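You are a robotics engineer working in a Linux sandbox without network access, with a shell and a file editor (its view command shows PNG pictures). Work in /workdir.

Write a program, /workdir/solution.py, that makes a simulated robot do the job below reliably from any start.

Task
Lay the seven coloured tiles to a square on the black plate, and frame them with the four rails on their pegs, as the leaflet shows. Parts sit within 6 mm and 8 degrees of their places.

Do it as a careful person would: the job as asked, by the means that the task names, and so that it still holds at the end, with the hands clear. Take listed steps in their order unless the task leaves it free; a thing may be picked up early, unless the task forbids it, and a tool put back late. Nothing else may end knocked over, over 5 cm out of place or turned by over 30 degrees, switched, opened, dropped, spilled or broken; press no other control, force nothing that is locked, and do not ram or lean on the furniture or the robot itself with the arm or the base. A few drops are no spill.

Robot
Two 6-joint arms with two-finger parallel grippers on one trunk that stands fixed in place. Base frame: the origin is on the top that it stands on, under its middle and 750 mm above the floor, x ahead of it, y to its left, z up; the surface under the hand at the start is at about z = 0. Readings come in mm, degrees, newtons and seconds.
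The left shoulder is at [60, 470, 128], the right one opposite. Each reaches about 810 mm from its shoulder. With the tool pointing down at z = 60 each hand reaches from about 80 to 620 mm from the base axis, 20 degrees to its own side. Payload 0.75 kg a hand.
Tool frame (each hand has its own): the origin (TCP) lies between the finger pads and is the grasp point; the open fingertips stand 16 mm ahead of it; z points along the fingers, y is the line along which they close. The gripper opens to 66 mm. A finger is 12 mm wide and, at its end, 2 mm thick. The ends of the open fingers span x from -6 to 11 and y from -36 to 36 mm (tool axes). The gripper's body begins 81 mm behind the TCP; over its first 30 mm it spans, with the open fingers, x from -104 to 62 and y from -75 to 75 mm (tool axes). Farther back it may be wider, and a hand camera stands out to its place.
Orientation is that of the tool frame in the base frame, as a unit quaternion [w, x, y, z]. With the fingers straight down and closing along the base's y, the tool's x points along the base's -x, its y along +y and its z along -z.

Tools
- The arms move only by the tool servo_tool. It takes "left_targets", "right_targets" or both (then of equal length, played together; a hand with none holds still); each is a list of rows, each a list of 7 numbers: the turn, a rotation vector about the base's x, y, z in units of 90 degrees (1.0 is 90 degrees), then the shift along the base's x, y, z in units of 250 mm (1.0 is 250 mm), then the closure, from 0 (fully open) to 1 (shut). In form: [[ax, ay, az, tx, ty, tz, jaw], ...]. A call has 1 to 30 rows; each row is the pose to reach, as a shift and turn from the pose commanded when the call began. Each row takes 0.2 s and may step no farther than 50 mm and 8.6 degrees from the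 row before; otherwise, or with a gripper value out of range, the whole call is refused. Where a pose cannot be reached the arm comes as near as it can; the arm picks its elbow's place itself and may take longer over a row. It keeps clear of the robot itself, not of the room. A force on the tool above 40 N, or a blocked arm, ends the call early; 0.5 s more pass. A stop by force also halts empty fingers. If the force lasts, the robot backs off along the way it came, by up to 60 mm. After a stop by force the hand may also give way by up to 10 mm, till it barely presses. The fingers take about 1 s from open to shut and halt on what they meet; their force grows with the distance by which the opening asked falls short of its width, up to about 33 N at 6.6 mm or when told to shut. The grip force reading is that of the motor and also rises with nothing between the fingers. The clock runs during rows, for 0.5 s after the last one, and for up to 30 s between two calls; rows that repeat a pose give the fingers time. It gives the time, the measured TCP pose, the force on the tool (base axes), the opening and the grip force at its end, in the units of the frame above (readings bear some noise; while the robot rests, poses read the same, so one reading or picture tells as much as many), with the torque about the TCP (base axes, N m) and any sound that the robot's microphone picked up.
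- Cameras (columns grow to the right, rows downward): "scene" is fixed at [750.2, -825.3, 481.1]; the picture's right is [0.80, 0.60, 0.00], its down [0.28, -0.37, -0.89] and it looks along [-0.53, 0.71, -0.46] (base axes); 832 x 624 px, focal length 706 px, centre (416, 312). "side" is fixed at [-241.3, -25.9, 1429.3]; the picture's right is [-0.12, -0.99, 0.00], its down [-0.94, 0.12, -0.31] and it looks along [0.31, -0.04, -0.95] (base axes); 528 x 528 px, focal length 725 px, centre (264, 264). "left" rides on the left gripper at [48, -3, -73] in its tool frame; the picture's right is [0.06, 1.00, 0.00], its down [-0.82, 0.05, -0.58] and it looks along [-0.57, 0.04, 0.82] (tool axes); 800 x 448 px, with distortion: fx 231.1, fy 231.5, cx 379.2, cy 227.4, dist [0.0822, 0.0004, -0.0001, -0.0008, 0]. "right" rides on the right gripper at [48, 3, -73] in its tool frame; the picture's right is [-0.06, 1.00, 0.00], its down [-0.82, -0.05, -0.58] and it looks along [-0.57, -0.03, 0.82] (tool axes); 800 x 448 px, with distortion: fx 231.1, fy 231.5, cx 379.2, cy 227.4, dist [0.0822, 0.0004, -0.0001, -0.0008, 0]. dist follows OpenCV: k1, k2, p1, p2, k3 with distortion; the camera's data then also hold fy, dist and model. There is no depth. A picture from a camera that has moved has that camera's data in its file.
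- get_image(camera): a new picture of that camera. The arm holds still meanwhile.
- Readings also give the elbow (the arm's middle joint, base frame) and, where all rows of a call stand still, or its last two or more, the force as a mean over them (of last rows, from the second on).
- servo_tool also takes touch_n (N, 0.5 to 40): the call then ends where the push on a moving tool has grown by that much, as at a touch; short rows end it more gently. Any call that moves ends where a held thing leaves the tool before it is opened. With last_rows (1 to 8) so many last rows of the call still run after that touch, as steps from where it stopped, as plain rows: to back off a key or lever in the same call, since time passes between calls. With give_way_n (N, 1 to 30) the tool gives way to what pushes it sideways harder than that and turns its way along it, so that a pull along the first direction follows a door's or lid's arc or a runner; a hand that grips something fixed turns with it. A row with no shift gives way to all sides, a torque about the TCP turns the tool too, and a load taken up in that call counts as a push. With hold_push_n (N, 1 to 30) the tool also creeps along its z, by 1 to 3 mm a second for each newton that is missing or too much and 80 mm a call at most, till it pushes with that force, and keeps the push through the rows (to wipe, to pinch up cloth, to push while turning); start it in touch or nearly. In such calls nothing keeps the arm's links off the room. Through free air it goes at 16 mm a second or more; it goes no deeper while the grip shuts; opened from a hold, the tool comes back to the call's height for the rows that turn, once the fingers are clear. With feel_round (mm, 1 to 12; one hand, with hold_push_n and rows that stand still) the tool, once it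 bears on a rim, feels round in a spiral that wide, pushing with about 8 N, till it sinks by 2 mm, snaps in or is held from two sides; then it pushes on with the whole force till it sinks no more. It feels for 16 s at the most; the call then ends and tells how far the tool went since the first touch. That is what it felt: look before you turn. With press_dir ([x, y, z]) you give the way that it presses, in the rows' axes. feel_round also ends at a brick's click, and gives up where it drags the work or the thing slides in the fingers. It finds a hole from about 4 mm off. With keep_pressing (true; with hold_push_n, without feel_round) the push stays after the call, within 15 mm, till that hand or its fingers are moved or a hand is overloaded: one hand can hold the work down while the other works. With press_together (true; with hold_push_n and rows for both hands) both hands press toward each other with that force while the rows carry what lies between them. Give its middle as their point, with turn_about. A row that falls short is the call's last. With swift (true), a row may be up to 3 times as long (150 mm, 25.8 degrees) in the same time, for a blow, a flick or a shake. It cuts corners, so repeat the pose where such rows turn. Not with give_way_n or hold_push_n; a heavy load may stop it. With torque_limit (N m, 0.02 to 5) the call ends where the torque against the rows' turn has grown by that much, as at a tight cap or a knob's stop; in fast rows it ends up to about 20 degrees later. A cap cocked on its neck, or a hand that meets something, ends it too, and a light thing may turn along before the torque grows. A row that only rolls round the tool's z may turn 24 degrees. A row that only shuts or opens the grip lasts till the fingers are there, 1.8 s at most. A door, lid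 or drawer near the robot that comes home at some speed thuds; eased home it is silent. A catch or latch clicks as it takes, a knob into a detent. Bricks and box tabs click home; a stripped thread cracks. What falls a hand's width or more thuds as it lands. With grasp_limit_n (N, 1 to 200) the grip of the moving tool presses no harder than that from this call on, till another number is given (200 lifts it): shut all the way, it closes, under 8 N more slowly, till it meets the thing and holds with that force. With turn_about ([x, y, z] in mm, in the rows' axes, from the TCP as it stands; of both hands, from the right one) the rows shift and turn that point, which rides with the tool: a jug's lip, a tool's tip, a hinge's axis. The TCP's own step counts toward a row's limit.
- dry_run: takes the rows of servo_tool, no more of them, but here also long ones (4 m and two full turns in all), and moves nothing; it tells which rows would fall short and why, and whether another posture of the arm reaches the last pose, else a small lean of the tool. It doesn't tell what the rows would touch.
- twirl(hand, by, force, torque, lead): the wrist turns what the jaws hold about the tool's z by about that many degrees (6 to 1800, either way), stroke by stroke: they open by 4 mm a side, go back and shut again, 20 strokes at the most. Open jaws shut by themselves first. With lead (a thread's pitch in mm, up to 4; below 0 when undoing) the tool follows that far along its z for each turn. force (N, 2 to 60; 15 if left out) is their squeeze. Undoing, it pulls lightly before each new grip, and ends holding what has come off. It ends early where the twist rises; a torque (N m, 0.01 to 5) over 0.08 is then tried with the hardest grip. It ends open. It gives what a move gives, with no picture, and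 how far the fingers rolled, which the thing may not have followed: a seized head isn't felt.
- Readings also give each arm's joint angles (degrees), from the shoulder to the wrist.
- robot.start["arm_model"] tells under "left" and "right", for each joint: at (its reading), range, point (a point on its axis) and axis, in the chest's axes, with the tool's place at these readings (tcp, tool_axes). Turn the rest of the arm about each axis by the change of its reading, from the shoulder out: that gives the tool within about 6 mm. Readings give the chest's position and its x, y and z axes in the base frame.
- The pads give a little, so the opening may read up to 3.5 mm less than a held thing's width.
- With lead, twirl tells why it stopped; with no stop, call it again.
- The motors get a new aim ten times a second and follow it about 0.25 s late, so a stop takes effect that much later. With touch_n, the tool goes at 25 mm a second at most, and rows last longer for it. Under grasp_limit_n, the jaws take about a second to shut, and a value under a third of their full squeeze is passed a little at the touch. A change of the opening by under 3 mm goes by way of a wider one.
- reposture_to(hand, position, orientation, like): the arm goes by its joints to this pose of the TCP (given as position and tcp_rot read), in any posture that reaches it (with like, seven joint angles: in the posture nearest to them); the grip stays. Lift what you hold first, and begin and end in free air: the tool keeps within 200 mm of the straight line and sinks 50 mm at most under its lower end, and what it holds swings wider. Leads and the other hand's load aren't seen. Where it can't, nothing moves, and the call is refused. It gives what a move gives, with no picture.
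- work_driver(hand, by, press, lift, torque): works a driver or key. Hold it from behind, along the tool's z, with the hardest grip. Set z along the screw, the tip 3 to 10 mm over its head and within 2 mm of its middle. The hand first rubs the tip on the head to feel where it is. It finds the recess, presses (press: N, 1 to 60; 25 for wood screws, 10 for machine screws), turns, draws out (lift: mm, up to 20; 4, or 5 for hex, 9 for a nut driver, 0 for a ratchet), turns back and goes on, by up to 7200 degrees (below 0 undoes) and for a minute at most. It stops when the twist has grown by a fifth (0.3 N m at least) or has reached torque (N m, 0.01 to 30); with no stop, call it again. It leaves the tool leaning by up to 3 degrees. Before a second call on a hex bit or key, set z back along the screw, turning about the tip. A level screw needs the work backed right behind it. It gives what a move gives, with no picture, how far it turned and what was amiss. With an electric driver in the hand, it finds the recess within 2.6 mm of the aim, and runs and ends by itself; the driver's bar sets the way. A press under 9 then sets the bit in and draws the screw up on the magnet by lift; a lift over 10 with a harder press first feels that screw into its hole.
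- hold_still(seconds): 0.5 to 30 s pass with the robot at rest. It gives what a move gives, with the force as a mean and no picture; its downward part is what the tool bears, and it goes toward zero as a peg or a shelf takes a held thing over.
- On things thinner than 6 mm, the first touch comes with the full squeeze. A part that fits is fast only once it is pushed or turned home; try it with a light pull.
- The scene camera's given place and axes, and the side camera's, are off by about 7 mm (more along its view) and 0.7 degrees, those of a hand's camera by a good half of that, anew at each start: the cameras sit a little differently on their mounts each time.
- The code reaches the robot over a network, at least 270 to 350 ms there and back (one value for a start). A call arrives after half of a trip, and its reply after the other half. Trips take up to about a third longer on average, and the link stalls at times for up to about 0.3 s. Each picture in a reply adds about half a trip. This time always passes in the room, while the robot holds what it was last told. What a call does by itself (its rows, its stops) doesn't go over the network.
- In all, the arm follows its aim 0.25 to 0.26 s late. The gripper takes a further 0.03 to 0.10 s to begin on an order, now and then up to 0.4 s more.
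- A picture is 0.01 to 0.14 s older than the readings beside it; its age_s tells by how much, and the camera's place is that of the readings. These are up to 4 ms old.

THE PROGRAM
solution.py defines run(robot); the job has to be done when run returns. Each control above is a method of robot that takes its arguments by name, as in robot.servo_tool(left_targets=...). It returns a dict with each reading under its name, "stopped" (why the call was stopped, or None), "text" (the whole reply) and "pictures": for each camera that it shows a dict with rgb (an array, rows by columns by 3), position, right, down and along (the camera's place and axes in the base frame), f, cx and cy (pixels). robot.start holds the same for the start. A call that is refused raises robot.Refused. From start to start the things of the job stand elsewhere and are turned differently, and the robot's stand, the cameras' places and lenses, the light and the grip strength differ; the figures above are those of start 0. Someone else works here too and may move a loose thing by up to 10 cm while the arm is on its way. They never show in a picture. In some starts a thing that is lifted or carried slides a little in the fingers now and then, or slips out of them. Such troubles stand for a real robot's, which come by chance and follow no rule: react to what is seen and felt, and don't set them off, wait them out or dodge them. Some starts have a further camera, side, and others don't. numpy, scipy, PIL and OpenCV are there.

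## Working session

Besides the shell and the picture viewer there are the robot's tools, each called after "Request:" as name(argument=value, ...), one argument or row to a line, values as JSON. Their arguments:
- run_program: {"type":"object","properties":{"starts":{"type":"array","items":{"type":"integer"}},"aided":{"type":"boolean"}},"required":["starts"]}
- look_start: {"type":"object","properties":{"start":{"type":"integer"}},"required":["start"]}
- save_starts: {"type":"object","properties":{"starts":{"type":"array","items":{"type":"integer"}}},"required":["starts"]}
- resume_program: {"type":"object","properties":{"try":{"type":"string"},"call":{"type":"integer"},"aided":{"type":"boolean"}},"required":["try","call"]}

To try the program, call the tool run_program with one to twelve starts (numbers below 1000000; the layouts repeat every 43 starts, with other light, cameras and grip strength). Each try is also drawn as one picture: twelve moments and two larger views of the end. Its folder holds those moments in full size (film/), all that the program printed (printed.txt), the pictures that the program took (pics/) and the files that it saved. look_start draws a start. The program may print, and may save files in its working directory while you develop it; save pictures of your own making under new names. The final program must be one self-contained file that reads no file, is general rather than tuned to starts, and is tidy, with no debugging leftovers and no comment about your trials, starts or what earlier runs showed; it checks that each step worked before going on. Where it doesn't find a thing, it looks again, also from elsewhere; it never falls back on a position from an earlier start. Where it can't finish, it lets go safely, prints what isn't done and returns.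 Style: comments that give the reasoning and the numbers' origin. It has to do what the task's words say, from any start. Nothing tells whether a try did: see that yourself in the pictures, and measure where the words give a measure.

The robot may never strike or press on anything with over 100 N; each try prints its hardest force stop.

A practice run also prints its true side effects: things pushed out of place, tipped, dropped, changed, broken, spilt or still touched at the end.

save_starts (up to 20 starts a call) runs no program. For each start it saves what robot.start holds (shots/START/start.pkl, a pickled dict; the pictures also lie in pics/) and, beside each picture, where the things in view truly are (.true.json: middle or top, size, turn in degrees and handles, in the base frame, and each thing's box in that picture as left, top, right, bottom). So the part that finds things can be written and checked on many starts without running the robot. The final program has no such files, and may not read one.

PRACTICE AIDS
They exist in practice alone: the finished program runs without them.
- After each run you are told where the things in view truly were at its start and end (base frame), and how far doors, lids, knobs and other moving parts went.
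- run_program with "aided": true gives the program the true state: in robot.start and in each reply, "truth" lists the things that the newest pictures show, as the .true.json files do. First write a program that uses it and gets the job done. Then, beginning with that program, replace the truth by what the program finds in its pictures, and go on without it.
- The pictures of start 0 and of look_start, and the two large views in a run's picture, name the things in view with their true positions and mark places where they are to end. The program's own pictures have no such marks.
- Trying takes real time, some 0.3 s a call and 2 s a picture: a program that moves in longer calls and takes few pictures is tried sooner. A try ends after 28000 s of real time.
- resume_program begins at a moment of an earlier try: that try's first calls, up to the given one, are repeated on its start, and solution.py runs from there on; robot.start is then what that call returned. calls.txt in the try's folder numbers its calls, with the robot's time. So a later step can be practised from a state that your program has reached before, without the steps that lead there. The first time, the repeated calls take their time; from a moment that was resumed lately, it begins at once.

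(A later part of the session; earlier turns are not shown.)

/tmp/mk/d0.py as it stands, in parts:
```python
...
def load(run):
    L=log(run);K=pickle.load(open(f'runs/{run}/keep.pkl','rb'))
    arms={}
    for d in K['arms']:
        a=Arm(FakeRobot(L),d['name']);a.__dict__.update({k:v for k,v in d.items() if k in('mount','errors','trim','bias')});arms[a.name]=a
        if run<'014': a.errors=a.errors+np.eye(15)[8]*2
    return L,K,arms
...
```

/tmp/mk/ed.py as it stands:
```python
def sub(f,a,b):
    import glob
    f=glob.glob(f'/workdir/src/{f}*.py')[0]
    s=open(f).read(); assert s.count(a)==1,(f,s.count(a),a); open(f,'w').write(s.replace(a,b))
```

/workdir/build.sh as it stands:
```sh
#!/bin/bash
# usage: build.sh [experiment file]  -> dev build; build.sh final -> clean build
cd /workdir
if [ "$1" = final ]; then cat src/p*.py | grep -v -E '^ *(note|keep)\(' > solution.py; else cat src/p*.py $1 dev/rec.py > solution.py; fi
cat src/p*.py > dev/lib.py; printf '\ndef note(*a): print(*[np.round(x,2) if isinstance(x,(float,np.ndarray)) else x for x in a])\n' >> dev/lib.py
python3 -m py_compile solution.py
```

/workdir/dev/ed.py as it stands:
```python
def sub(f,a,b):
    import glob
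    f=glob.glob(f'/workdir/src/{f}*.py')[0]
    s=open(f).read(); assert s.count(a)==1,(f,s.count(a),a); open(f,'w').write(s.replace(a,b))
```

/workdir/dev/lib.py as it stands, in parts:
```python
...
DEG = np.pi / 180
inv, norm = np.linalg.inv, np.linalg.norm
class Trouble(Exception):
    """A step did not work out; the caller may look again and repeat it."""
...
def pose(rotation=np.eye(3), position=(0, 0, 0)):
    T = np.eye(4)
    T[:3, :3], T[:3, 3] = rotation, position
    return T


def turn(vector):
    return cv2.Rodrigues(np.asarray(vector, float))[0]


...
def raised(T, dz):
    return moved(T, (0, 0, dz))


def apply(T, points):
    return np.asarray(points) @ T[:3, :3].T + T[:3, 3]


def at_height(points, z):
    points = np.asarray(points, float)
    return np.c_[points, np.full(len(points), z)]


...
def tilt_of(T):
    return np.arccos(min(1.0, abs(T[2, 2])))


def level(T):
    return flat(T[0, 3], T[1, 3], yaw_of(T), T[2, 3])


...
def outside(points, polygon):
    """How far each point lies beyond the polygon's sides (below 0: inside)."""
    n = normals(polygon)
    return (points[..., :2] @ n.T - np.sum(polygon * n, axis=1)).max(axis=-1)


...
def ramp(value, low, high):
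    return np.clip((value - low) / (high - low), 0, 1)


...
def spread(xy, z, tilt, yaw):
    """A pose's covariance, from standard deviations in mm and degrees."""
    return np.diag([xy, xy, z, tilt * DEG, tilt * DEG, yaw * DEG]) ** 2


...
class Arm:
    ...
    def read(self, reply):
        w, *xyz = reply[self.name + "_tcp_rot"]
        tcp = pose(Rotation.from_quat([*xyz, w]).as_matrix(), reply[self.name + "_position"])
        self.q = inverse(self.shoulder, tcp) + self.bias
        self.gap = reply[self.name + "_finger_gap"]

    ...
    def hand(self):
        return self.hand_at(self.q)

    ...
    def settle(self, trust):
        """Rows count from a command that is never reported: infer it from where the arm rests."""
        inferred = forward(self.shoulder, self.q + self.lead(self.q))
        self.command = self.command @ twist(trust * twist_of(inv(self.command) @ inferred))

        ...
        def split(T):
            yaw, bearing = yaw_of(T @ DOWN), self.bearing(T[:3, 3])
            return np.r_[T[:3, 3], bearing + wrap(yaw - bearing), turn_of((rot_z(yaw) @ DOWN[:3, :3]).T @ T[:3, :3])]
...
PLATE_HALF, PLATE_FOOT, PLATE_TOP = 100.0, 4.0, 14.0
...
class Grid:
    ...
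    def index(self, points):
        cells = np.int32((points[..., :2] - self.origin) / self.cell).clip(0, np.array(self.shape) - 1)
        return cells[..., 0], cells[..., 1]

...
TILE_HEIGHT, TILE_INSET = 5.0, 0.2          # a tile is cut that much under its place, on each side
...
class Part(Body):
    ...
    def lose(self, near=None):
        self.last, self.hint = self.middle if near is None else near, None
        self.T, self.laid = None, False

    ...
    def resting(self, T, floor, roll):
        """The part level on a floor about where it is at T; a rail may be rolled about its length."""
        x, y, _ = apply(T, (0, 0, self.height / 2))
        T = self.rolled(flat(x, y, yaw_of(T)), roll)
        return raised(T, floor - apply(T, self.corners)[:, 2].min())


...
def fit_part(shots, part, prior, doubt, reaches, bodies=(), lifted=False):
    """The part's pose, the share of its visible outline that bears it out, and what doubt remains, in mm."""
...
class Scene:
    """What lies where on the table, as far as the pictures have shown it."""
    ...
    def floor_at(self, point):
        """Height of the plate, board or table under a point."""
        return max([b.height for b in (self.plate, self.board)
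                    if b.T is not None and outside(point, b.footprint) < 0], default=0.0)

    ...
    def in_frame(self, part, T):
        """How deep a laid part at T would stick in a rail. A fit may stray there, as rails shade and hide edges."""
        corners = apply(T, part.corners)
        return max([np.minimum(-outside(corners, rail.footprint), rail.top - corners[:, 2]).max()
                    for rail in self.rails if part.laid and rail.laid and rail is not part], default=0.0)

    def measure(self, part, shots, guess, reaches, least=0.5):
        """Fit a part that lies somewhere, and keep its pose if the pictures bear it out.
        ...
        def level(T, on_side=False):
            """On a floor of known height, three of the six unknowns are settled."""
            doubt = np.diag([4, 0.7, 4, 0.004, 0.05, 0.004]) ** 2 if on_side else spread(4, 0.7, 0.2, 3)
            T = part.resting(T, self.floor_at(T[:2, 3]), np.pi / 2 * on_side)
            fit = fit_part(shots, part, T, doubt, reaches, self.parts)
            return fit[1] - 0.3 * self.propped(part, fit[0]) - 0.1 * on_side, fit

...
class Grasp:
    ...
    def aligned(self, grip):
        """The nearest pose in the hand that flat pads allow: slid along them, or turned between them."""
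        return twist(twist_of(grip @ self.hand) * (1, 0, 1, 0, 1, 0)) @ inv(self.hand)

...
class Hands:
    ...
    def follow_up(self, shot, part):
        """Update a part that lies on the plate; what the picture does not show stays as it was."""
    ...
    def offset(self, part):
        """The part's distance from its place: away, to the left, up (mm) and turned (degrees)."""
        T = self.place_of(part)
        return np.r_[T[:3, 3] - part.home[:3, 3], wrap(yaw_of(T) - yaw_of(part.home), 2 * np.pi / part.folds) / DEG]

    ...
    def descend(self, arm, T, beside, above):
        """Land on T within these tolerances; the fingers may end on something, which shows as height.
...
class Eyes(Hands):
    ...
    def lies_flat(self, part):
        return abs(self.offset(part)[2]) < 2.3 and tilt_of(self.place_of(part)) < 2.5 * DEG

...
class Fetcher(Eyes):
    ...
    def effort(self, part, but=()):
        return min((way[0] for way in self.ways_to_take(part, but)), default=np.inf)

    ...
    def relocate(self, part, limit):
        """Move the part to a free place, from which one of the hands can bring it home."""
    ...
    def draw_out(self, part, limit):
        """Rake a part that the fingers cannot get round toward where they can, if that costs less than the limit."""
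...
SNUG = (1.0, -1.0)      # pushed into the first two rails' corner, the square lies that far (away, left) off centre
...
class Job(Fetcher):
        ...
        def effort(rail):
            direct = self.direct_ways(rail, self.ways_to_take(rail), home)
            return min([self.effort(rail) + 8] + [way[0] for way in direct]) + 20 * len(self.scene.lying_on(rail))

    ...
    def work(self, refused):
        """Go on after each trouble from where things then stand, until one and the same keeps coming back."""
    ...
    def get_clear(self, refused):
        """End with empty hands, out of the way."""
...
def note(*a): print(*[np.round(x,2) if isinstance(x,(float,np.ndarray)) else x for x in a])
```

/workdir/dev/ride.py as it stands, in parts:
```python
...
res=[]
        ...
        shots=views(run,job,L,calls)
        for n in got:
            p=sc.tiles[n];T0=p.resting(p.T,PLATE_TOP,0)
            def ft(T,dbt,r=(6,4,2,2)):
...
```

```bash
cd /workdir; cp dev/lib.py dev/lib_old.py; cat > /tmp/e.py <<'E'
import sys; sys.path.insert(0,'dev')
from ed import sub
sub('p6','''        def merit(item):
            rating, (T, _, _) = item
            return rating - 0.5 * ramp(self.in_frame(part, T), 1.2, 3)

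        floor = self.floor_at(guess[:2, 3])
        rated = [level(guess)]
        if part.laid:       # it has most likely stayed; a wide search may take the shade of a rail for its edge
            stayed = part.resting(guess, floor, 0)
''','''        def riding(n):
            """With the side of normal n up on a neighbour's edge, a tile tilts by as little as 3 degrees."""
            T = stayed @ pose(turn(np.cross(n, (0, 0, TILE_HEIGHT)) / np.ptp(part.corners @ n)))
            T = raised(T, floor + 0.4 - apply(T, part.corners)[:, 2].min())
            fit = fit_part(shots, part, T, spread(3, 0.15, 0.1, 2), (6, 4, 2, 2), self.parts)
            return fit[1] - 0.12, fit

        def merit(item):
            rating, (T, _, _) = item
            floats = part.laid and tilt_of(T) < DEG and T[2, 3] > floor + 1.8
            return rating - 0.2 * floats - 0.5 * ramp(self.in_frame(part, T), 1.2, 3)

        floor = self.floor_at(guess[:2, 3])
        stayed = part.resting(guess, floor, 0)
        rated = [level(guess)]
        if part.laid:       # it has most likely stayed; a wide search may take the shade of a rail for its edge
''')
sub('p6','''                starts.append(raised(starts[0], TILE_HEIGHT / 2))
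''','''                starts.append(raised(starts[0], TILE_HEIGHT / 2))
                middles = apply(stayed, at_height(part.outline + np.roll(part.outline, -1, axis=0), 0) / 2)
                rated += [riding(n) for n, middle in zip(part.normals, middles)
                          if any(other.laid and other is not part and outside(middle, other.footprint) < 5
                                 for other in self.tiles.values())]
''')
E
python3 /tmp/e.py; ./build.sh dev/x5.py
python3 - <<'E'
s=open('/workdir/dev/ride.py').read()
i=s.index("        for n in got:\n            p=sc.tiles[n];T0")
s=s[:i]+'''        for n in list(got)[:]:
            p=sc.tiles[n];T0=p.T.copy();out=[]
            for f in (lib_old.Scene.measure,lib.Scene.measure):
                p.T=T0.copy();txt=[];lib.note=lib_old.note=lambda *a:txt.append(a)
                ok=f(sc,p,shots,p.T,(9,6,4,2,2),0.6)
                out.append((ok,job.offset(p),tilt_of(p.T)/DEG,txt[-1][-3],txt[-1][-1]))
            res.append((run,c,n,got[n],out))
    pickle.dump(res,open(f'/tmp/rid{sys.argv[1]}.pkl','wb'))
'''
s=s.replace("res=[]","import lib_old\nres=[]")
open('/workdir/dev/ride2.py','w').write(s)
E
(python3 dev/ride2.py 0 & python3 dev/ride2.py 1; wait) 2>&1 | tail
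cat > /tmp/an2.py <<'E'
import pickle,numpy as np
r=pickle.load(open('/tmp/rid0.pkl','rb'))+pickle.load(open('/tmp/rid1.pkl','rb'));print(len(r))
np.set_printoptions(precision=1,suppress=True)
flat=lambda o:abs(o[1][2])<2.3 and o[2]<2.5
for run,c,n,g,(a,b) in sorted(r,key=lambda x:x[:2]):
    if not flat(a) or not flat(b) or a[0]!=b[0] or np.abs(a[1]-b[1]).max()>1: print(run[4:],c,n,'run z',round(g[2],1),'| old',a[0],a[1][:3],round(a[2],1),round(a[3],2),'| new',b[0],b[1][:3],round(b[2],1),round(b[3],2))
E
python3 /tmp/an2.py
```

```text
2626
start39 659 green run z 1.2 | old True [0.6 2.6 1.2] 0.0 0.73 | new True [1.1 2.9 3.1] 6.4 1.0
start39 680 green run z 1.1 | old True [1.2 2.6 3.3] 6.2 1.0 | new True [1.2 2.6 3.3] 6.2 1.0
start39 695 green run z 1.2 | old True [3.8 1.1 3.4] 6.3 1.0 | new True [3.8 1.1 3.4] 6.3 1.0
start39 710 green run z 3.4 | old True [2.7 0.  3.4] 6.6 1.0 | new True [2.7 0.  3.4] 6.6 1.0
start39 724 green run z 3.2 | old True [-0.2 -1.9  3.2] 5.7 1.0 | new True [-0.2 -1.9  3.2] 5.7 1.0
start39 738 green run z 3.2 | old True [ 0.3 -2.1  3.2] 5.9 1.0 | new True [ 0.3 -2.1  3.2] 5.9 1.0
start39 752 green run z 3.4 | old True [1.8 0.5 3.3] 5.8 0.95 | new True [1.8 0.5 3.3] 5.8 0.95
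start39 766 green run z 3.2 | old True [-0.6 -1.3  3.3] 5.8 0.97 | new True [-0.6 -1.3  3.3] 5.8 0.97
start39 780 green run z 3.0 | old True [ 0.1 -3.2  3. ] 5.4 0.96 | new True [ 0.1 -3.2  3. ] 5.4 0.96
start179 376 blue run z 1.0 | old True [ 1.4 -0.9  2.3] 0.1 0.96 | new True [ 1.5 -1.   3.7] 3.2 0.95
start179 525 green run z 2.7 | old True [-3.8  4.6  2.7] 5.0 1.0 | new True [-3.8  4.6  2.7] 5.0 1.0
start195 359 yellow run z 4.3 | old True [2.7 2.  3.7] 7.8 0.78 | new True [2.7 2.  3.7] 7.8 0.78
start195 565 red run z 1.2 | old True [2.9 6.2 2.3] 0.1 0.93 | new True [2.9 6.2 2.3] 0.1 0.93
start195 565 blue run z 0.8 | old True [ 2.3 -0.9  2.7] 0.1 0.96 | new True [ 2.3 -0.9  2.7] 0.1 0.96
start195 868 red run z 0.7 | old True [ 2.8 -1.   2. ] 0.0 0.64 | new True [ 3.7 -0.8  3. ] 6.4 0.65
start195 868 orange run z 0.7 | old True [ 2.2 -1.6  2. ] 0.0 0.99 | new True [ 2.9 -2.3  3.8] 6.6 0.94
start195 868 blue run z 0.7 | old True [ 2.  -0.6  2.4] 0.1 0.84 | new True [ 2.4 -1.   3.7] 3.2 0.84
start228 366 blue run z 2.7 | old True [-5.7 24.9  2.6] 0.1 0.92 | new True [-6.2 24.7  4.1] 3.2 1.0
start228 379 blue run z 3.8 | old True [3.4 7.7 3.8] 3.3 1.0 | new True [3.4 7.7 3.8] 3.3 1.0
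start228 393 blue run z 2.1 | old True [2.5 1.2 2.1] 0.1 0.9 | new True [2.  1.2 3.6] 3.2 0.99
start228 453 blue run z 3.3 | old True [1.7 0.9 3. ] 0.1 0.81 | new True [1.8 1.3 3.8] 3.2 0.98
start228 459 blue run z 2.1 | old True [2.5 1.3 2.1] 0.1 0.9 | new True [2.1 1.2 3.6] 3.2 0.99
start228 481 blue run z 2.2 | old True [2.1 0.4 2.1] 0.1 0.9 | new True [1.7 0.3 3.7] 3.2 1.0
start228 509 blue run z 2.3 | old True [1.1 5.2 3.5] 3.0 1.0 | new True [1.1 5.2 3.5] 3.0 1.0
start228 523 blue run z 3.5 | old True [1.7 1.9 3.5] 2.8 1.0 | new True [1.7 1.9 3.5] 2.8 1.0
start228 537 blue run z -0.2 | old True [ 2.1 -0.2  2.7] 3.2 0.96 | new True [ 2.  -0.4  3.6] 3.2 1.0
start228 550 blue run z -0.5 | old True [ 2.1 -0.3  2.7] 3.2 0.96 | new True [ 1.9 -0.4  3.6] 3.2 1.0
start228 564 blue run z 0.9 | old True [ 2.1 -0.3  2.9] 3.2 0.99 | new True [ 2.  -0.4  3.6] 3.2 1.0
start228 577 blue run z -0.5 | old True [ 2.3  0.7 -0.4] 0.1 0.65 | new True [ 1.9 -0.4  3.6] 3.2 0.92
start228 638 blue run z 2.8 | old True [ 1.3 -0.9  2.8] 0.1 0.72 | new True [ 1.3 -0.4  3.9] 3.2 0.94
start250 364 yellow run z 5.7 | old True [ 3.7 -1.1  5.8] 11.1 0.99 | new True [ 3.7 -1.1  5.8] 11.1 0.99
```

```bash
cd /workdir; cat > /tmp/e.py <<'E'
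import sys; sys.path.insert(0,'dev')
from ed import sub
sub('pb','''        Those from the near side go ahead: else purple wedges red against blue, and red's tip swings out.
''','''        Those from the near side go ahead: else purple wedges red against blue, and red's tip swings out.
        Before all, a side that rides on a neighbour is pushed by 3 mm or more, so that it drops off.
''')
sub('pb','''                if out.max() > tolerance and out.mean() > 0:
''','''                if not self.lies_flat(part) and apply(place, ends)[:, 2].min() > PLATE_TOP + 3.5:
                    found.append((-100, part, goal @ flat(*n[:2] * min(out.mean() - 3, 0)), i))
                elif out.max() > tolerance and out.mean() > 0:
''')
sub('pb','''                firm, again = goals[part] == SNUG, done.count((part, i))''',
'''                firm, again = goals[part] == SNUG and self.lies_flat(part), done.count((part, i))''')
sub('p8','''        self.descend(arm, raised(part.T @ grasp.approach, -lower), np.clip(play - 0.4, 1.3, 2.5), 1.8 + lower)
        grip = inv(arm.hand @ inv(grasp.approach) @ grasp.hand) @ part.T
''','''        place = part.T
        part.lose()         # fingers that miss it may push it about
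        self.descend(arm, raised(place @ grasp.approach, -lower), np.clip(play - 0.4, 1.3, 2.5), 1.8 + lower)
        grip = inv(arm.hand @ inv(grasp.approach) @ grasp.hand) @ place
''')
sub('p8','''            part.lose()         # they may have pushed it about
''','')
sub('p8','''        self.held, self.grip, part.laid, part.missed = part, grasp.aligned(grip), False, 0''',
'''        self.held, self.grip, part.T, part.missed = part, grasp.aligned(grip), place, 0''')
sub('p8','''        if not self.scene.measure(part, shots, part.T, (14, 8, 4, 2, 2)):
            part.lose()
            self.grasp = None
            raise Trouble(f"{part} is no longer where it was")
''','''        before = part.T
        if self.scene.measure(part, shots, before, (14, 8, 4, 2, 2)):
            return
        # A lamp's glare may wash out most of its outline; that will do if the rest lies where it did.
        if self.scene.measure(part, shots, before, (6, 4, 2, 2), least=0.3) \\
                and abs(apply(part.T, part.corners) - apply(before, part.corners)).max() < 3.5:
            return
        if self.grasp:      # unless it has been moved, it is better come at from another side
            for grasp in part.grasps:
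                grasp.cost += 1.5 * (grasp.hand[:3, 0] @ self.grasp.hand[:3, 0] > 0.5)
        part.lose()
        self.grasp = None
        raise Trouble(f"{part} is no longer where it was")
''')
sub('p8','''            for part in scene.parts:
                if part.laid:
                    self.follow_up(shot, part)''','''            for part in scene.tiles.values():
                if part.laid:
                    self.follow_up(shot, part)''')
sub('p8','''"""Update a part that lies on the plate;''','''"""Update a tile that lies on the plate;''')
sub('p8','''the held part, the plate and the parts on it are''','''the held part, the plate and the tiles on it are''')
sub('p9','''        if part.is_rail:
            return bool(np.hypot(x, y) < 3 and abs(yaw) < 3 and self.lies_flat(part))
''','''        if part.is_rail:        # so near its place, it can only lie flat with the pegs in its holes
            return bool(np.hypot(x, y) < 6 and abs(yaw) < 5 and self.lies_flat(part))
''')
sub('p9','''            if part in unsure and not scene.measure(part, shots, part.T, (3, 2, 2), 0.35):      # rails hide edges
                part.lose()
''','''            if part in unsure and not scene.measure(part, shots, part.T, (3, 2, 2), 0.35):      # rails hide edges
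                part.lose()
            elif part.laid and part.is_rail:        # the pegs place it better than a picture can
                part.T = scene.plate.T @ part.home
''')
sub('pa','''        if cost > limit and self.draw_out(part, cost + 2):
            return
''','''        if cost > limit and self.draw_out(part, cost + 2):
            return
        for rail in self.scene.rails:
            if cost > limit + 5 and rail.laid and max(self.effort(rail), self.effort(part, [rail])) < limit - 2:
                self.relocate(rail, limit)
                self.relocate(part, limit)
                raise Trouble(f"a rail had to come off again to free {part}")
''')
E
python3 /tmp/e.py; ./build.sh dev/x5.py; cat resume.sh; cat dev/x5.py dev/t6.py; grep -n KEPT runs/041_start228/notes.txt | tr '\n' ' '; grep -n KEPT runs/041_start248/notes.txt | tr '\n' ' '
```

```text
#!/bin/bash
# usage: resume.sh run call expfile : builds with the state kept at that call
cd /workdir
python3 - "$@" <<'PY'
import sys,pickle,zlib,base64
K=pickle.load(open(f'runs/{sys.argv[1]}/keep.pkl','rb'));c=int(sys.argv[2])
print('kept at',list(K['states']))
s=base64.b64encode(zlib.compress(K['states'][c])).decode()
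open('dev/_r.py','w').write(open('dev/x5.py').read()+f"\nimport zlib,base64\nSTATE=zlib.decompress(base64.b64decode('{s}'));BASE={int(sys.argv[4]) if len(sys.argv)>4 else c}\n"
 "def run(robot):\n    KEEP['base']=BASE\n    trial(restore(STATE,robot))\n"+open(sys.argv[3]).read())
PY
./build.sh dev/_r.py

def keep(job):
    """development: state to resume from"""
    robots = [a.robot for a in job.arms]
    for a in job.arms: a.robot = None
    def enc(o):
        if isinstance(o, (Job, Arm, Scene, Planner, Body, Grid, Grasp)):
            if id(o) not in memo:
                memo[id(o)] = None; memo[id(o)] = (type(o).__name__, {k: enc(v) for k, v in o.__dict__.items() if k != "grasps"})
            return ('@', id(o))
        if isinstance(o, dict): return {'__d': [(enc(k), enc(v)) for k, v in o.items()]}
        if isinstance(o, list): return [enc(v) for v in o]
        if isinstance(o, set): return {'__s': [enc(v) for v in o]}
        if isinstance(o, np.ndarray) and o.size > 200000: return None
        return o
    memo = {}; root = enc(job)
    KEEP.setdefault('states', {})[len(REC.log) - 1 + KEEP.get('base', 0)] = pickle.dumps((root, memo))
    for a, r in zip(job.arms, robots): a.robot = r
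    note('KEPT')
def restore(data, robot):
    root, memo = pickle.loads(data)
    objs = {i: globals()[c].__new__(globals()[c]) for i, (c, _) in memo.items()}
    def dec(o):
        if isinstance(o, tuple) and len(o) == 2 and isinstance(o[0], str) and o[0] == '@': return objs[o[1]]
        if isinstance(o, dict): return {dec(k): dec(v) for k, v in o['__d']} if '__d' in o else {dec(v) for v in o['__s']}
        if isinstance(o, list): return [dec(v) for v in o]
        return o
    for i, (c, d) in memo.items(): objs[i].__dict__.update({k: dec(v) for k, v in d.items()})
    job = dec(root); job.scene.grid = Scene().grid
    for a in job.arms: a.robot = robot
    for p in job.scene.parts:
        fresh = Part(p.name); fresh.shape(getattr(p, 'flipped', False)); fresh = fresh.__dict__
        p.__dict__.update({k: v for k, v in fresh.items() if k not in p.__dict__ or k in ('corners', 'outline', 'offsets', 'samples')})
    job.__dict__.update({k: v for k, v in getattr(Job, 'DEFAULTS', {}).items() if k not in job.__dict__})
    return job
def trial(job):
    robot=job.arms[0].robot
    for a in job.arms:
        a.read(robot.start);a.heading=np.zeros(6);a.settle(1.0)
    arm=min(job.arms,key=lambda a:a.hand[2,3]);job.active=arm
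    part=job.scene.tiles[NAME] if NAME in TILES else min([r for r in job.scene.rails if not r.laid],key=lambda r:norm(r.middle[:2]-RAILAT))
    part.lose(arm.hand[:3,3]);job.recover()
    for k in range(3):
        try:
            job.find_all();job.clear_laid();job.inspect();AFTER(job,part);break
        except Trouble as e: note('TROUBLE',e); job.recover()
    note('END',[(p.name,p.laid,None if p.T is None else np.round(p.middle)) for p in job.scene.parts])
    job.park()
75:[68] KEPT 142:[131] KEPT 182:[159] KEPT 183:[159] KEPT 241:[200] KEPT 277:[214] KEPT 356:[261] KEPT 408:[288] KEPT 443:[312] KEPT 588:[393] KEPT 823:[509] KEPT 1001:[577] KEPT 75:[68] KEPT 126:[116] KEPT 169:[147] KEPT 170:[147] KEPT 221:[176] KEPT 247:[190] KEPT 298:[218] KEPT 360:[247] KEPT 433:[292] KEPT 540:[336] KEPT 604:[361] KEPT 729:[407] KEPT 851:[456] KEPT 898:[471] KEPT 938:[486] KEPT 985:[501] KEPT 1032:[516] KEPT 1078:[529] KEPT 
```

```bash
cd /workdir; cat > dev/t7.py <<'E'
class Done(Exception): pass
def trial(job):
    robot=job.arms[0].robot
    for a in job.arms:
        a.read(robot.start);a.heading=np.zeros(6);a.settle(1.0)
    PREP(job)
    lay=job.lay_tile
    def stop(part):
        if part.name==STOP: raise Done
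        lay(part)
    job.lay_tile=stop
    try: job.work(robot.Refused)
    except Done: pass
    note('END',[(p.name,np.round(job.offset(p),1)) for p in job.scene.parts if p.laid])
    job.get_clear(robot.Refused)
PREP=lambda job:None
E
(cat dev/t7.py; echo "STOP='yellow'") > /tmp/ta.py; ./resume.sh 041_start228 393 /tmp/ta.py
```

```text
kept at [68, 131, 159, 200, 214, 261, 288, 312, 393, 509, 577]
```

Request:
resume_program(
  try="041_start228",
  call=393,
)

```text
start 228: the program ran to its end; ended at 1006 s after 70 calls; force stops 0; side effects: none; picture: runs/042_start228/film.png
truly, at the start (base frame, mm): frame rail middle [124.0, -225.0, 6.0], turned -104.0 degrees; frame rail middle [315.0, -310.0, 16.0], turned -90.0 degrees; frame rail middle [366.0, -420.0, 10.0], turned -176.0 degrees; frame rail middle [415.0, -310.0, 16.0], turned -90.0 degrees; large triangle tile middle [153.0, 200.0, 3.0], turned 39.0 degrees; large triangle tile middle [418.0, 217.0, 3.0], turned 152.0 degrees; small triangle tile middle [100.0, 32.0, 3.0], turned -66.0 degrees; small triangle tile middle [186.0, 114.0, 3.0], turned -26.0 degrees; parallelogram tile middle [141.0, -355.0, 3.0], turned -65.0 degrees; medium triangle tile middle [299.0, 94.0, 3.0], turned -91.0 degrees; square tile middle [276.0, 171.0, 3.0], turned -42.0 degrees; frame plate middle [280.0, -75.0, 11.0], turned -90.0 degrees; rail board middle [340.0, -310.0, 5.0], turned -90.0 degrees; colour reader middle [250.0, -525.0, 14.0], turned -90.0 degrees; colour reader switch middle [285.0, -567.0, 33.0], turned to -12.0 degrees (shut -12.0, open 12.0); read button middle [216.0, -567.0, 34.0], slid to -0.0 (shut 0.0, open 3.0)
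truly, at the end (base frame, mm): frame rail middle [290.0, -148.0, 20.0], turned 180.0 degrees; frame rail middle [354.0, -66.0, 20.0], turned 90.0 degrees; frame rail middle [366.0, -420.0, 10.0], turned -176.0 degrees; frame rail middle [415.0, -310.0, 16.0], turned -90.0 degrees; large triangle tile middle [341.0, -79.0, 17.0], turned -141.0 degrees; large triangle tile middle [278.0, -136.0, 17.0], turned 129.0 degrees; small triangle tile middle [100.0, 32.0, 3.0], turned -66.0 degrees; small triangle tile middle [186.0, 114.0, 3.0], turned -26.0 degrees; parallelogram tile middle [141.0, -355.0, 3.0], turned -65.0 degrees; medium triangle tile middle [299.0, 94.0, 3.0], turned -91.0 degrees; square tile middle [276.0, 171.0, 3.0], turned -42.0 degrees; frame plate middle [280.0, -75.0, 11.0], turned -90.0 degrees; wooden cube middle [345.0, 465.0, 15.0], turned -55.0 degrees; tangram tray middle [225.0, 375.0, 5.0], turned -90.0 degrees; wooden cube middle [375.0, 395.0, 15.0], turned -110.0 degrees; posting box lid middle [372.0, 605.0, 84.0], turned to -0.0 degrees (shut 0.0, open 105.0)
truly, parts that move: colour reader switch turns from -12 (shut) to 12 (open) degrees: -12 at the start, -12 to -12 on the way, -12 at the end; read button slides from 0 (shut) to 3 (open) mm: -0 at the start, -0 to -0 on the way, -0 at the end; posting box lid turns from 0 (shut) to 105 (open) degrees: -0 at the start, -0 to -0 on the way, -0 at the end; turntable switch turns from -12 (shut) to 12 (open) degrees: -12 at the start, -12 to -12 on the way, -12 at the end
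CRASH solution.py", line 2457, in keep
    KEEP.setdefault('states', {})[len(REC.log) - 1 + KEEP.get('base', 0)] = pickle.dumps((root, memo))
                                                                            ~~~~~~~~~~~~^^^^^^^^^^^^^^
AttributeError: Can't get local object 'trial.<locals>.stop'
```

```bash
cd /workdir; grep -E "nudge|inspected (blue|pink)|TROUBLE" runs/042_start228/notes.txt | cut -c1-150; python3 - <<'E'
s=open('/workdir/dev/t7.py').read()
s=s.replace("""    lay=job.lay_tile
    def stop(part):
        if part.name==STOP: raise Done
        lay(part)
    job.lay_tile=stop
""","""    lay=Job.lay_tile
    def stop(self,part):
        if part.name==STOP: raise Done
        lay(self,part)
    Job.lay_tile=stop
""")
open('/workdir/dev/t7.py','w').write(s)
E
(cat dev/t7.py; echo "STOP='red'
def PREP(job): job.scene.tiles['blue'].laid=False") > /tmp/ta.py; ./resume.sh 041_start228 577 /tmp/ta.py
```

```text
[4]   inspected blue [ 2.05  1.23  3.63 -0.92] 3.23 False
[4]   inspected pink [ 3.51  1.75 -0.19  0.48] 0.01 False
[4] nudge blue 0 right 0.22 0.0 at 1.5 from [ 2.05  1.23  3.63 -0.92]
[17]   inspected blue [ 0.88 -0.17  1.37  0.06] 0.07 False
[17]   inspected pink [ 2.21  1.68 -0.17  1.08] 0.02 False
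[17] nudge pink 0 right 0.22 1.2 at -6.0 from [ 2.21  1.68 -0.17  1.08]
[30]   inspected blue [ 0.82  0.46  3.6  -0.83] 3.23 False
[30]   inspected pink [ 2.55  1.33 -0.07  1.33] 0.0 False
[30] nudge blue 0 right 0.21 0.6 at 1.5 from [ 0.82  0.46  3.6  -0.83]
[43]   inspected blue [-2.33 -0.59  3.66 -0.03] 3.24 False
[43]   inspected pink [-2.21 -1.53 -0.06  1.75] 0.02 False
[43] nudge pink 0 right 0.37 1.8 at -4.5 from [-2.21 -1.53 -0.06  1.75]
[57]   inspected blue [-1.08  0.65 -0.01 -0.44] 0.02 False
[57]   inspected pink [ 0.53 -1.7   0.5  -0.1 ] 0.06 False
[57] nudge blue 1 right 0.33 1.2 at 1.5 from [-1.08  0.65 -0.01 -0.44]
[70]   inspected blue [ 1.04 -0.78 -0.36 -0.06] 0.03 False
[70]   inspected pink [ 0.86 -1.38  0.37  0.02] 0.03 False
kept at [68, 131, 159, 200, 214, 261, 288, 312, 393, 509, 577]
```

Request:
resume_program(
  try="041_start228",
  call=577,
)

```text
start 228: the program ran to its end; ended at 1714 s after 193 calls; force stops 0; side effects: none; picture: runs/043_start228/film.png
truly, at the start (base frame, mm): frame rail middle [124.0, -225.0, 6.0], turned -104.0 degrees; frame rail middle [315.0, -310.0, 16.0], turned -90.0 degrees; frame rail middle [366.0, -420.0, 10.0], turned -176.0 degrees; frame rail middle [415.0, -310.0, 16.0], turned -90.0 degrees; large triangle tile middle [153.0, 200.0, 3.0], turned 39.0 degrees; large triangle tile middle [418.0, 217.0, 3.0], turned 152.0 degrees; small triangle tile middle [100.0, 32.0, 3.0], turned -66.0 degrees; small triangle tile middle [186.0, 114.0, 3.0], turned -26.0 degrees; parallelogram tile middle [141.0, -355.0, 3.0], turned -65.0 degrees; medium triangle tile middle [299.0, 94.0, 3.0], turned -91.0 degrees; square tile middle [276.0, 171.0, 3.0], turned -42.0 degrees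; frame plate middle [280.0, -75.0, 11.0], turned -90.0 degrees; rail board middle [340.0, -310.0, 5.0], turned -90.0 degrees; colour reader middle [250.0, -525.0, 14.0], turned -90.0 degrees; colour reader switch middle [285.0, -567.0, 33.0], turned to -12.0 degrees (shut -12.0, open 12.0); read button middle [216.0, -567.0, 34.0], slid to -0.0 (shut 0.0, open 3.0)
truly, at the end (base frame, mm): frame rail middle [290.0, -148.0, 20.0], turned -180.0 degrees; frame rail middle [354.0, -65.0, 20.0], turned 90.0 degrees; frame rail middle [366.0, -420.0, 10.0], turned -176.0 degrees; frame rail middle [415.0, -310.0, 16.0], turned -90.0 degrees; large triangle tile middle [341.0, -78.0, 17.0], turned -141.0 degrees; large triangle tile middle [280.0, -135.0, 17.0], turned 129.0 degrees; small triangle tile middle [314.0, -11.0, 17.0], turned -141.0 degrees; small triangle tile middle [248.0, -76.0, 17.0], turned -142.0 degrees; parallelogram tile middle [141.0, -355.0, 3.0], turned -65.0 degrees; medium triangle tile middle [299.0, 94.0, 3.0], turned -91.0 degrees; square tile middle [276.0, 171.0, 3.0], turned -42.0 degrees; wooden cube middle [345.0, 465.0, 15.0], turned -55.0 degrees; colour reader middle [250.0, -525.0, 14.0], turned -90.0 degrees; colour reader switch middle [285.0, -567.0, 33.0], turned to -12.0 degrees (shut -12.0, open 12.0); tangram tray middle [225.0, 375.0, 5.0], turned -90.0 degrees; wooden cube middle [375.0, 395.0, 15.0], turned -110.0 degrees
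truly, parts that move: colour reader switch turns from -12 (shut) to 12 (open) degrees: -12 at the start, -12 to -12 on the way, -12 at the end; read button slides from 0 (shut) to 3 (open) mm: -0 at the start, -0 to -0 on the way, -0 at the end; posting box lid turns from 0 (shut) to 105 (open) degrees: -0 at the start, -0 to -0 on the way, -0 at the end
Looking again, since the yellow tile left the proper place.
Looking again, since the right hand does not come down where it should.
Looking again, since the fingers did not close on the yellow tile.
```

```bash
cd /workdir; grep -E "nudge|inspected (blue|pink|yellow)|TROUBLE|relocate|fetch|END|entry|seated|spot" runs/043_start228/notes.txt | cut -c1-150; grep -E "^\[17\].*measure" runs/042_start228/notes.txt
```

```text
[9]   inspected yellow [0.74 1.8  0.8  0.03] 0.03 True
[9]   inspected pink [ 3.83  1.81 -0.2   0.38] 0.01 False
[9] TROUBLE the yellow tile left the proper place 
[15] spot yellow 0.96 17 False 0.76 [284.64   1.92  17.09] 0.01
[19]   inspected pink [ 3.89  1.82 -0.12  0.45] 0.0 False
[19] relocate blue right 24.0 0.0 to [ 315. -245.   10.] 180.0
[34] TROUBLE the right hand does not come down where it should 
[41] spot blue 0.77 23 False 0.82 [ 280.85 -116.     18.31] 0.06
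[45]   inspected blue [ 1.63  0.31  3.56 -0.04] 3.23 False
[45]   inspected pink [ 3.56  2.14 -0.19  0.29] 0.01 False
[45] nudge blue 0 right 0.22 0.0 at 0.0 from [ 1.63  0.31  3.56 -0.04]
[59]   inspected blue [-0.93 -0.69 -0.29 -0.09] 0.03 False
[59]   inspected pink [-0.33 -1.72  0.56  0.6 ] 0.12 False
[59] nudge blue 1 right 0.27 1.2 at 0.0 from [-0.93 -0.69 -0.29 -0.09]
[72]   inspected blue [ 2.28 -0.81 -0.43 -0.18] 0.04 False
[72]   inspected pink [ 1.04 -0.31 -0.   -0.02] 0.03 False
[72] fetch yellow left 0.0 0.0
[83] TROUBLE the fingers did not close on the yellow tile 
[90] spot yellow 0.93 23 False 0.71 [286.95   1.64  17.87] 0.04
[95]   inspected blue [ 1.89 -0.73  0.91 -0.02] 0.03 False
[95]   inspected pink [ 0.74 -0.25  0.64  0.11] 0.07 False
[95] fetch yellow right 0.0 0.0
[121]   inspected yellow [ 0.4   1.13  0.92 -0.01] 0.03 False
[121]   inspected blue [ 2.22 -0.75 -0.26 -0.1 ] 0.02 False
[121]   inspected pink [ 1.06 -0.35  0.27 -0.13] 0.02 False
[121] fetch orange left 2.61 0.0
[150]   inspected yellow [ 0.54  1.29  0.67 -0.1 ] 0.02 False
[150]   inspected blue [ 1.92 -0.76  0.88 -0.11] 0.03 False
[150]   inspected pink [ 1.01 -0.42  0.49 -0.16] 0.05 False
[150] nudge orange 0 right 0.24 0.0 at -0.0 from [-1.56  1.7   0.74 -0.08]
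[164]   inspected yellow [0.38 1.14 0.89 0.03] 0.03 False
[164]   inspected blue [ 2.29 -0.83 -0.12 -0.1 ] 0.03 False
[164]   inspected pink [ 1.11 -0.33  0.27 -0.14] 0.03 False
[164] nudge orange 1 right 0.11 0.0 at 3.0 from [-3.86 -0.37  0.8  -1.01]
[177]   inspected yellow [ 0.43  1.24  0.68 -0.21] 0.02 False
[177]   inspected blue [ 2.31 -0.96  0.07 -0.18] 0.04 False
[177]   inspected pink [ 1.09 -0.37  0.16 -0.11] 0.0 False
[177] nudge orange 0 right 0.37 0.6 at -1.5 from [ 0.96 -0.15  0.46  0.28]
[190]   inspected yellow [ 0.41  1.2   0.77 -0.15] 0.02 False
[190]   inspected blue [ 2.28 -0.88 -0.02 -0.18] 0.05 False
[190]   inspected pink [ 1.08 -0.36  0.16 -0.11] 0.01 False
[190] END [('pink', array([ 1.1, -0.4,  0.2, -0.1])), ('blue', array([ 2.3, -0.9, -0. , -0.2])), ('yellow', array([ 0.4,  1.2,  0.8, -0.1])), ('orange
[17]   measure rail [ 287.83 -147.65   14.29] 0.67 tilt 0.09 0.99 0.12 [0.68 1.02]
[17]   measure rail [351.44 -64.47  14.31] 90.85 tilt 0.01 0.95 0.25 [0.69 0.98]
[17]   measure blue [ 279.14 -116.88   15.37] 0.61 tilt 0.07 0.83 0.22 [0.71 0.86 0.67 0.58 0.58 0.67]
[17]   measure pink [322.7  -71.95  13.83] 1.63 tilt 0.02 0.78 0.27 [0.52 0.81 0.33 0.54 0.55 0.47]
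```

```bash
cd /workdir; cat > /tmp/e.py <<'E'
import sys; sys.path.insert(0,'dev')
from ed import sub
sub('pa','''        for rail in self.scene.rails:
            if cost > limit + 5 and rail.laid and max(self.effort(rail), self.effort(part, [rail])) < limit - 2:
                self.relocate(rail, limit)
                self.relocate(part, limit)
                raise Trouble(f"a rail had to come off again to free {part}")
''','')
E
python3 /tmp/e.py; (cat dev/t7.py; echo "STOP='purple'") > /tmp/ta.py; ./resume.sh 041_start248 456 /tmp/ta.py; grep -E "TROUBLE" -B3 runs/041_start253/notes.txt runs/041_start244/notes.txt | cut -c10-170 | head -24
```

```text
kept at [68, 116, 147, 176, 190, 218, 247, 292, 336, 361, 407, 456, 471, 486, 501, 516, 529]
start253/notes.txt-[162]   rehearse [-0.03  0.43 -0.11]
start253/notes.txt-[163]   land [ 1.6  -0.3   2.86] force [-3.6  5.7 18.1]
start253/notes.txt-[165]   closed 0.0 62.46
start253/notes.txt:[166] TROUBLE the fingers did not close on the pink tile 

start244/notes.txt-[298]   rehearse [-0.74 -0.04 -0.33]
start244/notes.txt-[299]   land [-0.02 -0.69  0.67] force [ 0.4 -0.1  1.8]
start244/notes.txt-[301]   closed 0.0 30.46
start244/notes.txt:[302] TROUBLE the fingers did not close on the orange tile 

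start244/notes.txt-[381]   closed 43.1 43.71
start244/notes.txt-[383]   held purple [-0.26 -1.05 -0.83  0.02  0.05  0.11] 1.0 1.0 gap 43.1
start244/notes.txt-[384] move left [273.06 125.    61.62] -135.46 1 miss [62.08 75.87 -8.35] stopped in row 7 (left hand): the held thing left the tool; the comm
start244/notes.txt:[384] TROUBLE the purple tile slipped out of the fingers 

start244/notes.txt-[511] move right [ 460.56 -161.46   72.24] -90.25 1 miss [ 0.1  -0.98  1.61] None
start244/notes.txt-[512]   measure rail [ 459.36 -161.58   10.51] 89.78 tilt 0.01 0.94 0.19 [0.94]
start244/notes.txt-[514]   measure rail [ 459.36 -161.57   10.  ] 89.78 tilt 0.0 0.0 5.87 [ 0.   -0.26 -0.34 -0.34 -0.34  0.  ]
start244/notes.txt:[514] TROUBLE a rail is no longer where it was 
```

Request:
resume_program(
  try="041_start248",
  call=456,
)

```text
start 248: the program ran to its end; ended at 1281 s after 115 calls; force stops 0; side effects: none; picture: runs/044_start248/film.png
truly, at the start (base frame, mm): frame rail middle [250.0, -96.0, 12.0], turned 178.0 degrees; frame rail middle [365.0, -160.0, 16.0], turned -90.0 degrees; frame rail middle [415.0, -160.0, 16.0], turned -90.0 degrees; frame rail middle [465.0, -160.0, 16.0], turned -90.0 degrees; large triangle tile middle [234.0, 355.0, 3.0], turned 144.0 degrees; large triangle tile middle [513.0, 376.0, 3.0], turned -19.0 degrees; small triangle tile middle [165.0, -279.0, 3.0], turned -3.0 degrees; small triangle tile middle [121.0, 211.0, 3.0], turned 163.0 degrees; parallelogram tile middle [238.0, -194.0, 3.0], turned -85.0 degrees; medium triangle tile middle [385.0, 280.0, 3.0], turned -86.0 degrees; square tile middle [138.0, 127.0, 3.0], turned 121.0 degrees; frame plate middle [330.0, 75.0, 11.0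], turned -90.0 degrees; rail board middle [390.0, -160.0, 5.0], turned -90.0 degrees; tangram leaflet middle [595.0, 60.0, 133.0], turned -90.0 degrees; colour reader middle [300.0, -375.0, 14.0], turned -90.0 degrees; colour reader switch middle [335.0, -417.0, 33.0], turned to -12.0 degrees (shut -12.0, open 12.0)
truly, at the end (base frame, mm): frame rail middle [250.0, -96.0, 12.0], turned 178.0 degrees; frame rail middle [404.0, 83.0, 20.0], turned -90.0 degrees; frame rail middle [339.0, 1.0, 20.0], turned 180.0 degrees; frame rail middle [465.0, -160.0, 16.0], turned -90.0 degrees; large triangle tile middle [391.0, 70.0, 17.0], turned -141.0 degrees; large triangle tile middle [328.0, 14.0, 17.0], turned 129.0 degrees; small triangle tile middle [364.0, 139.0, 17.0], turned -141.0 degrees; small triangle tile middle [301.0, 74.0, 17.0], turned -142.0 degrees; parallelogram tile middle [280.0, 59.0, 17.0], turned 173.0 degrees; medium triangle tile middle [385.0, 280.0, 3.0], turned -86.0 degrees; square tile middle [138.0, 127.0, 3.0], turned 121.0 degrees; read button middle [266.0, -417.0, 34.0], slid to -0.0 (shut 0.0, open 3.0); colour reader switch middle [335.0, -417.0, 33.0], turned to -12.0 degrees (shut -12.0, open 12.0); colour reader middle [300.0, -375.0, 14.0], turned -90.0 degrees; tangram tray middle [275.0, 525.0, 5.0], turned -90.0 degrees; puzzle timer middle [245.0, -560.0, 11.0], turned -90.0 degrees
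truly, parts that move: colour reader switch turns from -12 (shut) to 12 (open) degrees: -12 at the start, -12 to -12 on the way, -12 at the end; read button slides from 0 (shut) to 3 (open) mm: -0 at the start, -0 to -0 on the way, -0 at the end; timer start button slides from 0 (shut) to 3 (open) mm: -0 at the start, -0 to -0 on the way, -0 at the end; timer reset button slides from 0 (shut) to 3 (open) mm: -0 at the start, -0 to -0 on the way, -0 at the end; turntable switch turns from -12 (shut) to 12 (open) degrees: -12 at the start, -12 to -12 on the way, -12 at the end
Looking again, since the left hand was stopped on its way down: stopped in row 7 (left hand): the held thing left the tool; the commanded pose is now the measured one.
Looking again, since the red tile slipped out of the fingers.
```

```bash
cd /workdir; python3 - <<'E'
import glob,re
for d in sorted(glob.glob('runs/04[01]*')):
    N=open(d+'/notes.txt').read().split('\n');out=[]
    for l in N:
        if 'fetch rail' in l: out.append(0)
        if '  entry' in l: out[-1]+=1
    print(d[9:],out,end='; ')
E
echo; awk '/fetch rail/{n++} n>=5' runs/041_start217/notes.txt | grep -E "fetch|entry|seat|TROUBLE|overhang|held|relocate|set down" | cut -c1-130 | head -60
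```

```text
start173 [1, 1, 3, 1]; start174 [0, 2, 1, 1, 0, 0, 10]; start177 [1, 1, 6, 2]; start179 [1, 2, 2, 2]; start180 [1, 1, 1, 1]; start185 [1, 1, 8, 1]; start190 [12, 1, 1, 1, 1]; start191 [1, 1, 2, 1]; start193 [1, 1, 1, 1]; start195 [1, 1, 1, 1]; start197 [1, 0, 1, 3, 1]; start198 [1, 1, 1, 7, 5]; start217 [1, 6, 1, 9, 0, 2, 1]; start218 [1, 1, 1, 1]; start221 [9, 3, 1, 1]; start228 [7, 1, 1]; start239 [1, 1, 0, 3, 1]; start244 [1, 1, 2, 1]; start247 [2, 1, 1, 1]; start248 [1, 1]; start249 [1, 1, 1, 1]; start250 [1, 1, 0, 1, 3]; start253 [1, 1, 1, 1]; start255 [6, 1, 2, 1]; 
[869] fetch rail left 0.0 0.0
[874] TROUBLE a rail is no longer where it was 
[887] overhang [0.52, 0.45, -2.22, -1.78]
[887] fetch rail left 0.0 0.0
[897]   held rail [-0.51 -0.04 -0.26 -0.    0.25 -0.05] 0.89 0.93 gap 16.8
[900]   held rail [ 0.43 -0.04  0.17  0.01  0.39 -0.01] 1.0 1.0 gap 16.8
[902]   held rail [ 0.45 -0.02  0.26 -0.01  0.34  0.  ] 0.96 0.96 gap 16.8
[904]   entry [0. 0.] [-1.73  0.35  0.33] [-2.   3.4 -2.1]
[906]   held rail [ 0.5   0.04  0.67  0.   -0.04  0.06] 0.94 0.94 gap 16.8
[908]   entry [0. 0.] [-0.08 -0.16  0.21] [-1.7  3.  -1.3]
[909]   seat 3.0 [ 0.65 -0.06  2.51] [ 0.4 -1.5  4.5]
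[910]   seat -2.0 [ 0.7  -0.03  1.09] [-1.2 -0.1 14.9]
[911]   held rail [ 0.57 -0.03  0.6  -0.01 -0.25  0.12] 0.98 0.61 gap 16.8
[911]   seated [ 0.53 -0.22  0.97 -0.01] 0.14
[919] overhang [0.64, 0.53, -2.27, -1.74]
[925] fetch rail right 5.64 0.0
[939]   held rail [ 0.28  0.06  0.81  0.01 -0.09  0.04] 0.76 0.82 gap 16.8
[942]   held rail [ 0.13 -0.    1.28  0.01 -0.64 -0.07] 0.96 1.0 gap 16.8
[944]   held rail [ 0.15 -0.05  1.48  0.   -0.8  -0.06] 0.96 0.96 gap 16.8
[946]   entry [0. 0.] [-0.17 -0.81 -0.18] [-2.7 -5.8 -2.7]
[947]   seat 3.0 [ 0.3  -0.66  0.81] [-0.3 -1.1  3. ]
[948]   seat -2.0 [ 0.44 -0.07  0.44] [ 1.6  3.8 10.9]
[949]   held rail [ 0.08 -0.05  1.22  0.03 -0.91 -0.18] 0.98 0.53 gap 16.8
[949]   seated [ 0.11  0.45  0.21 -0.22] 0.2
```

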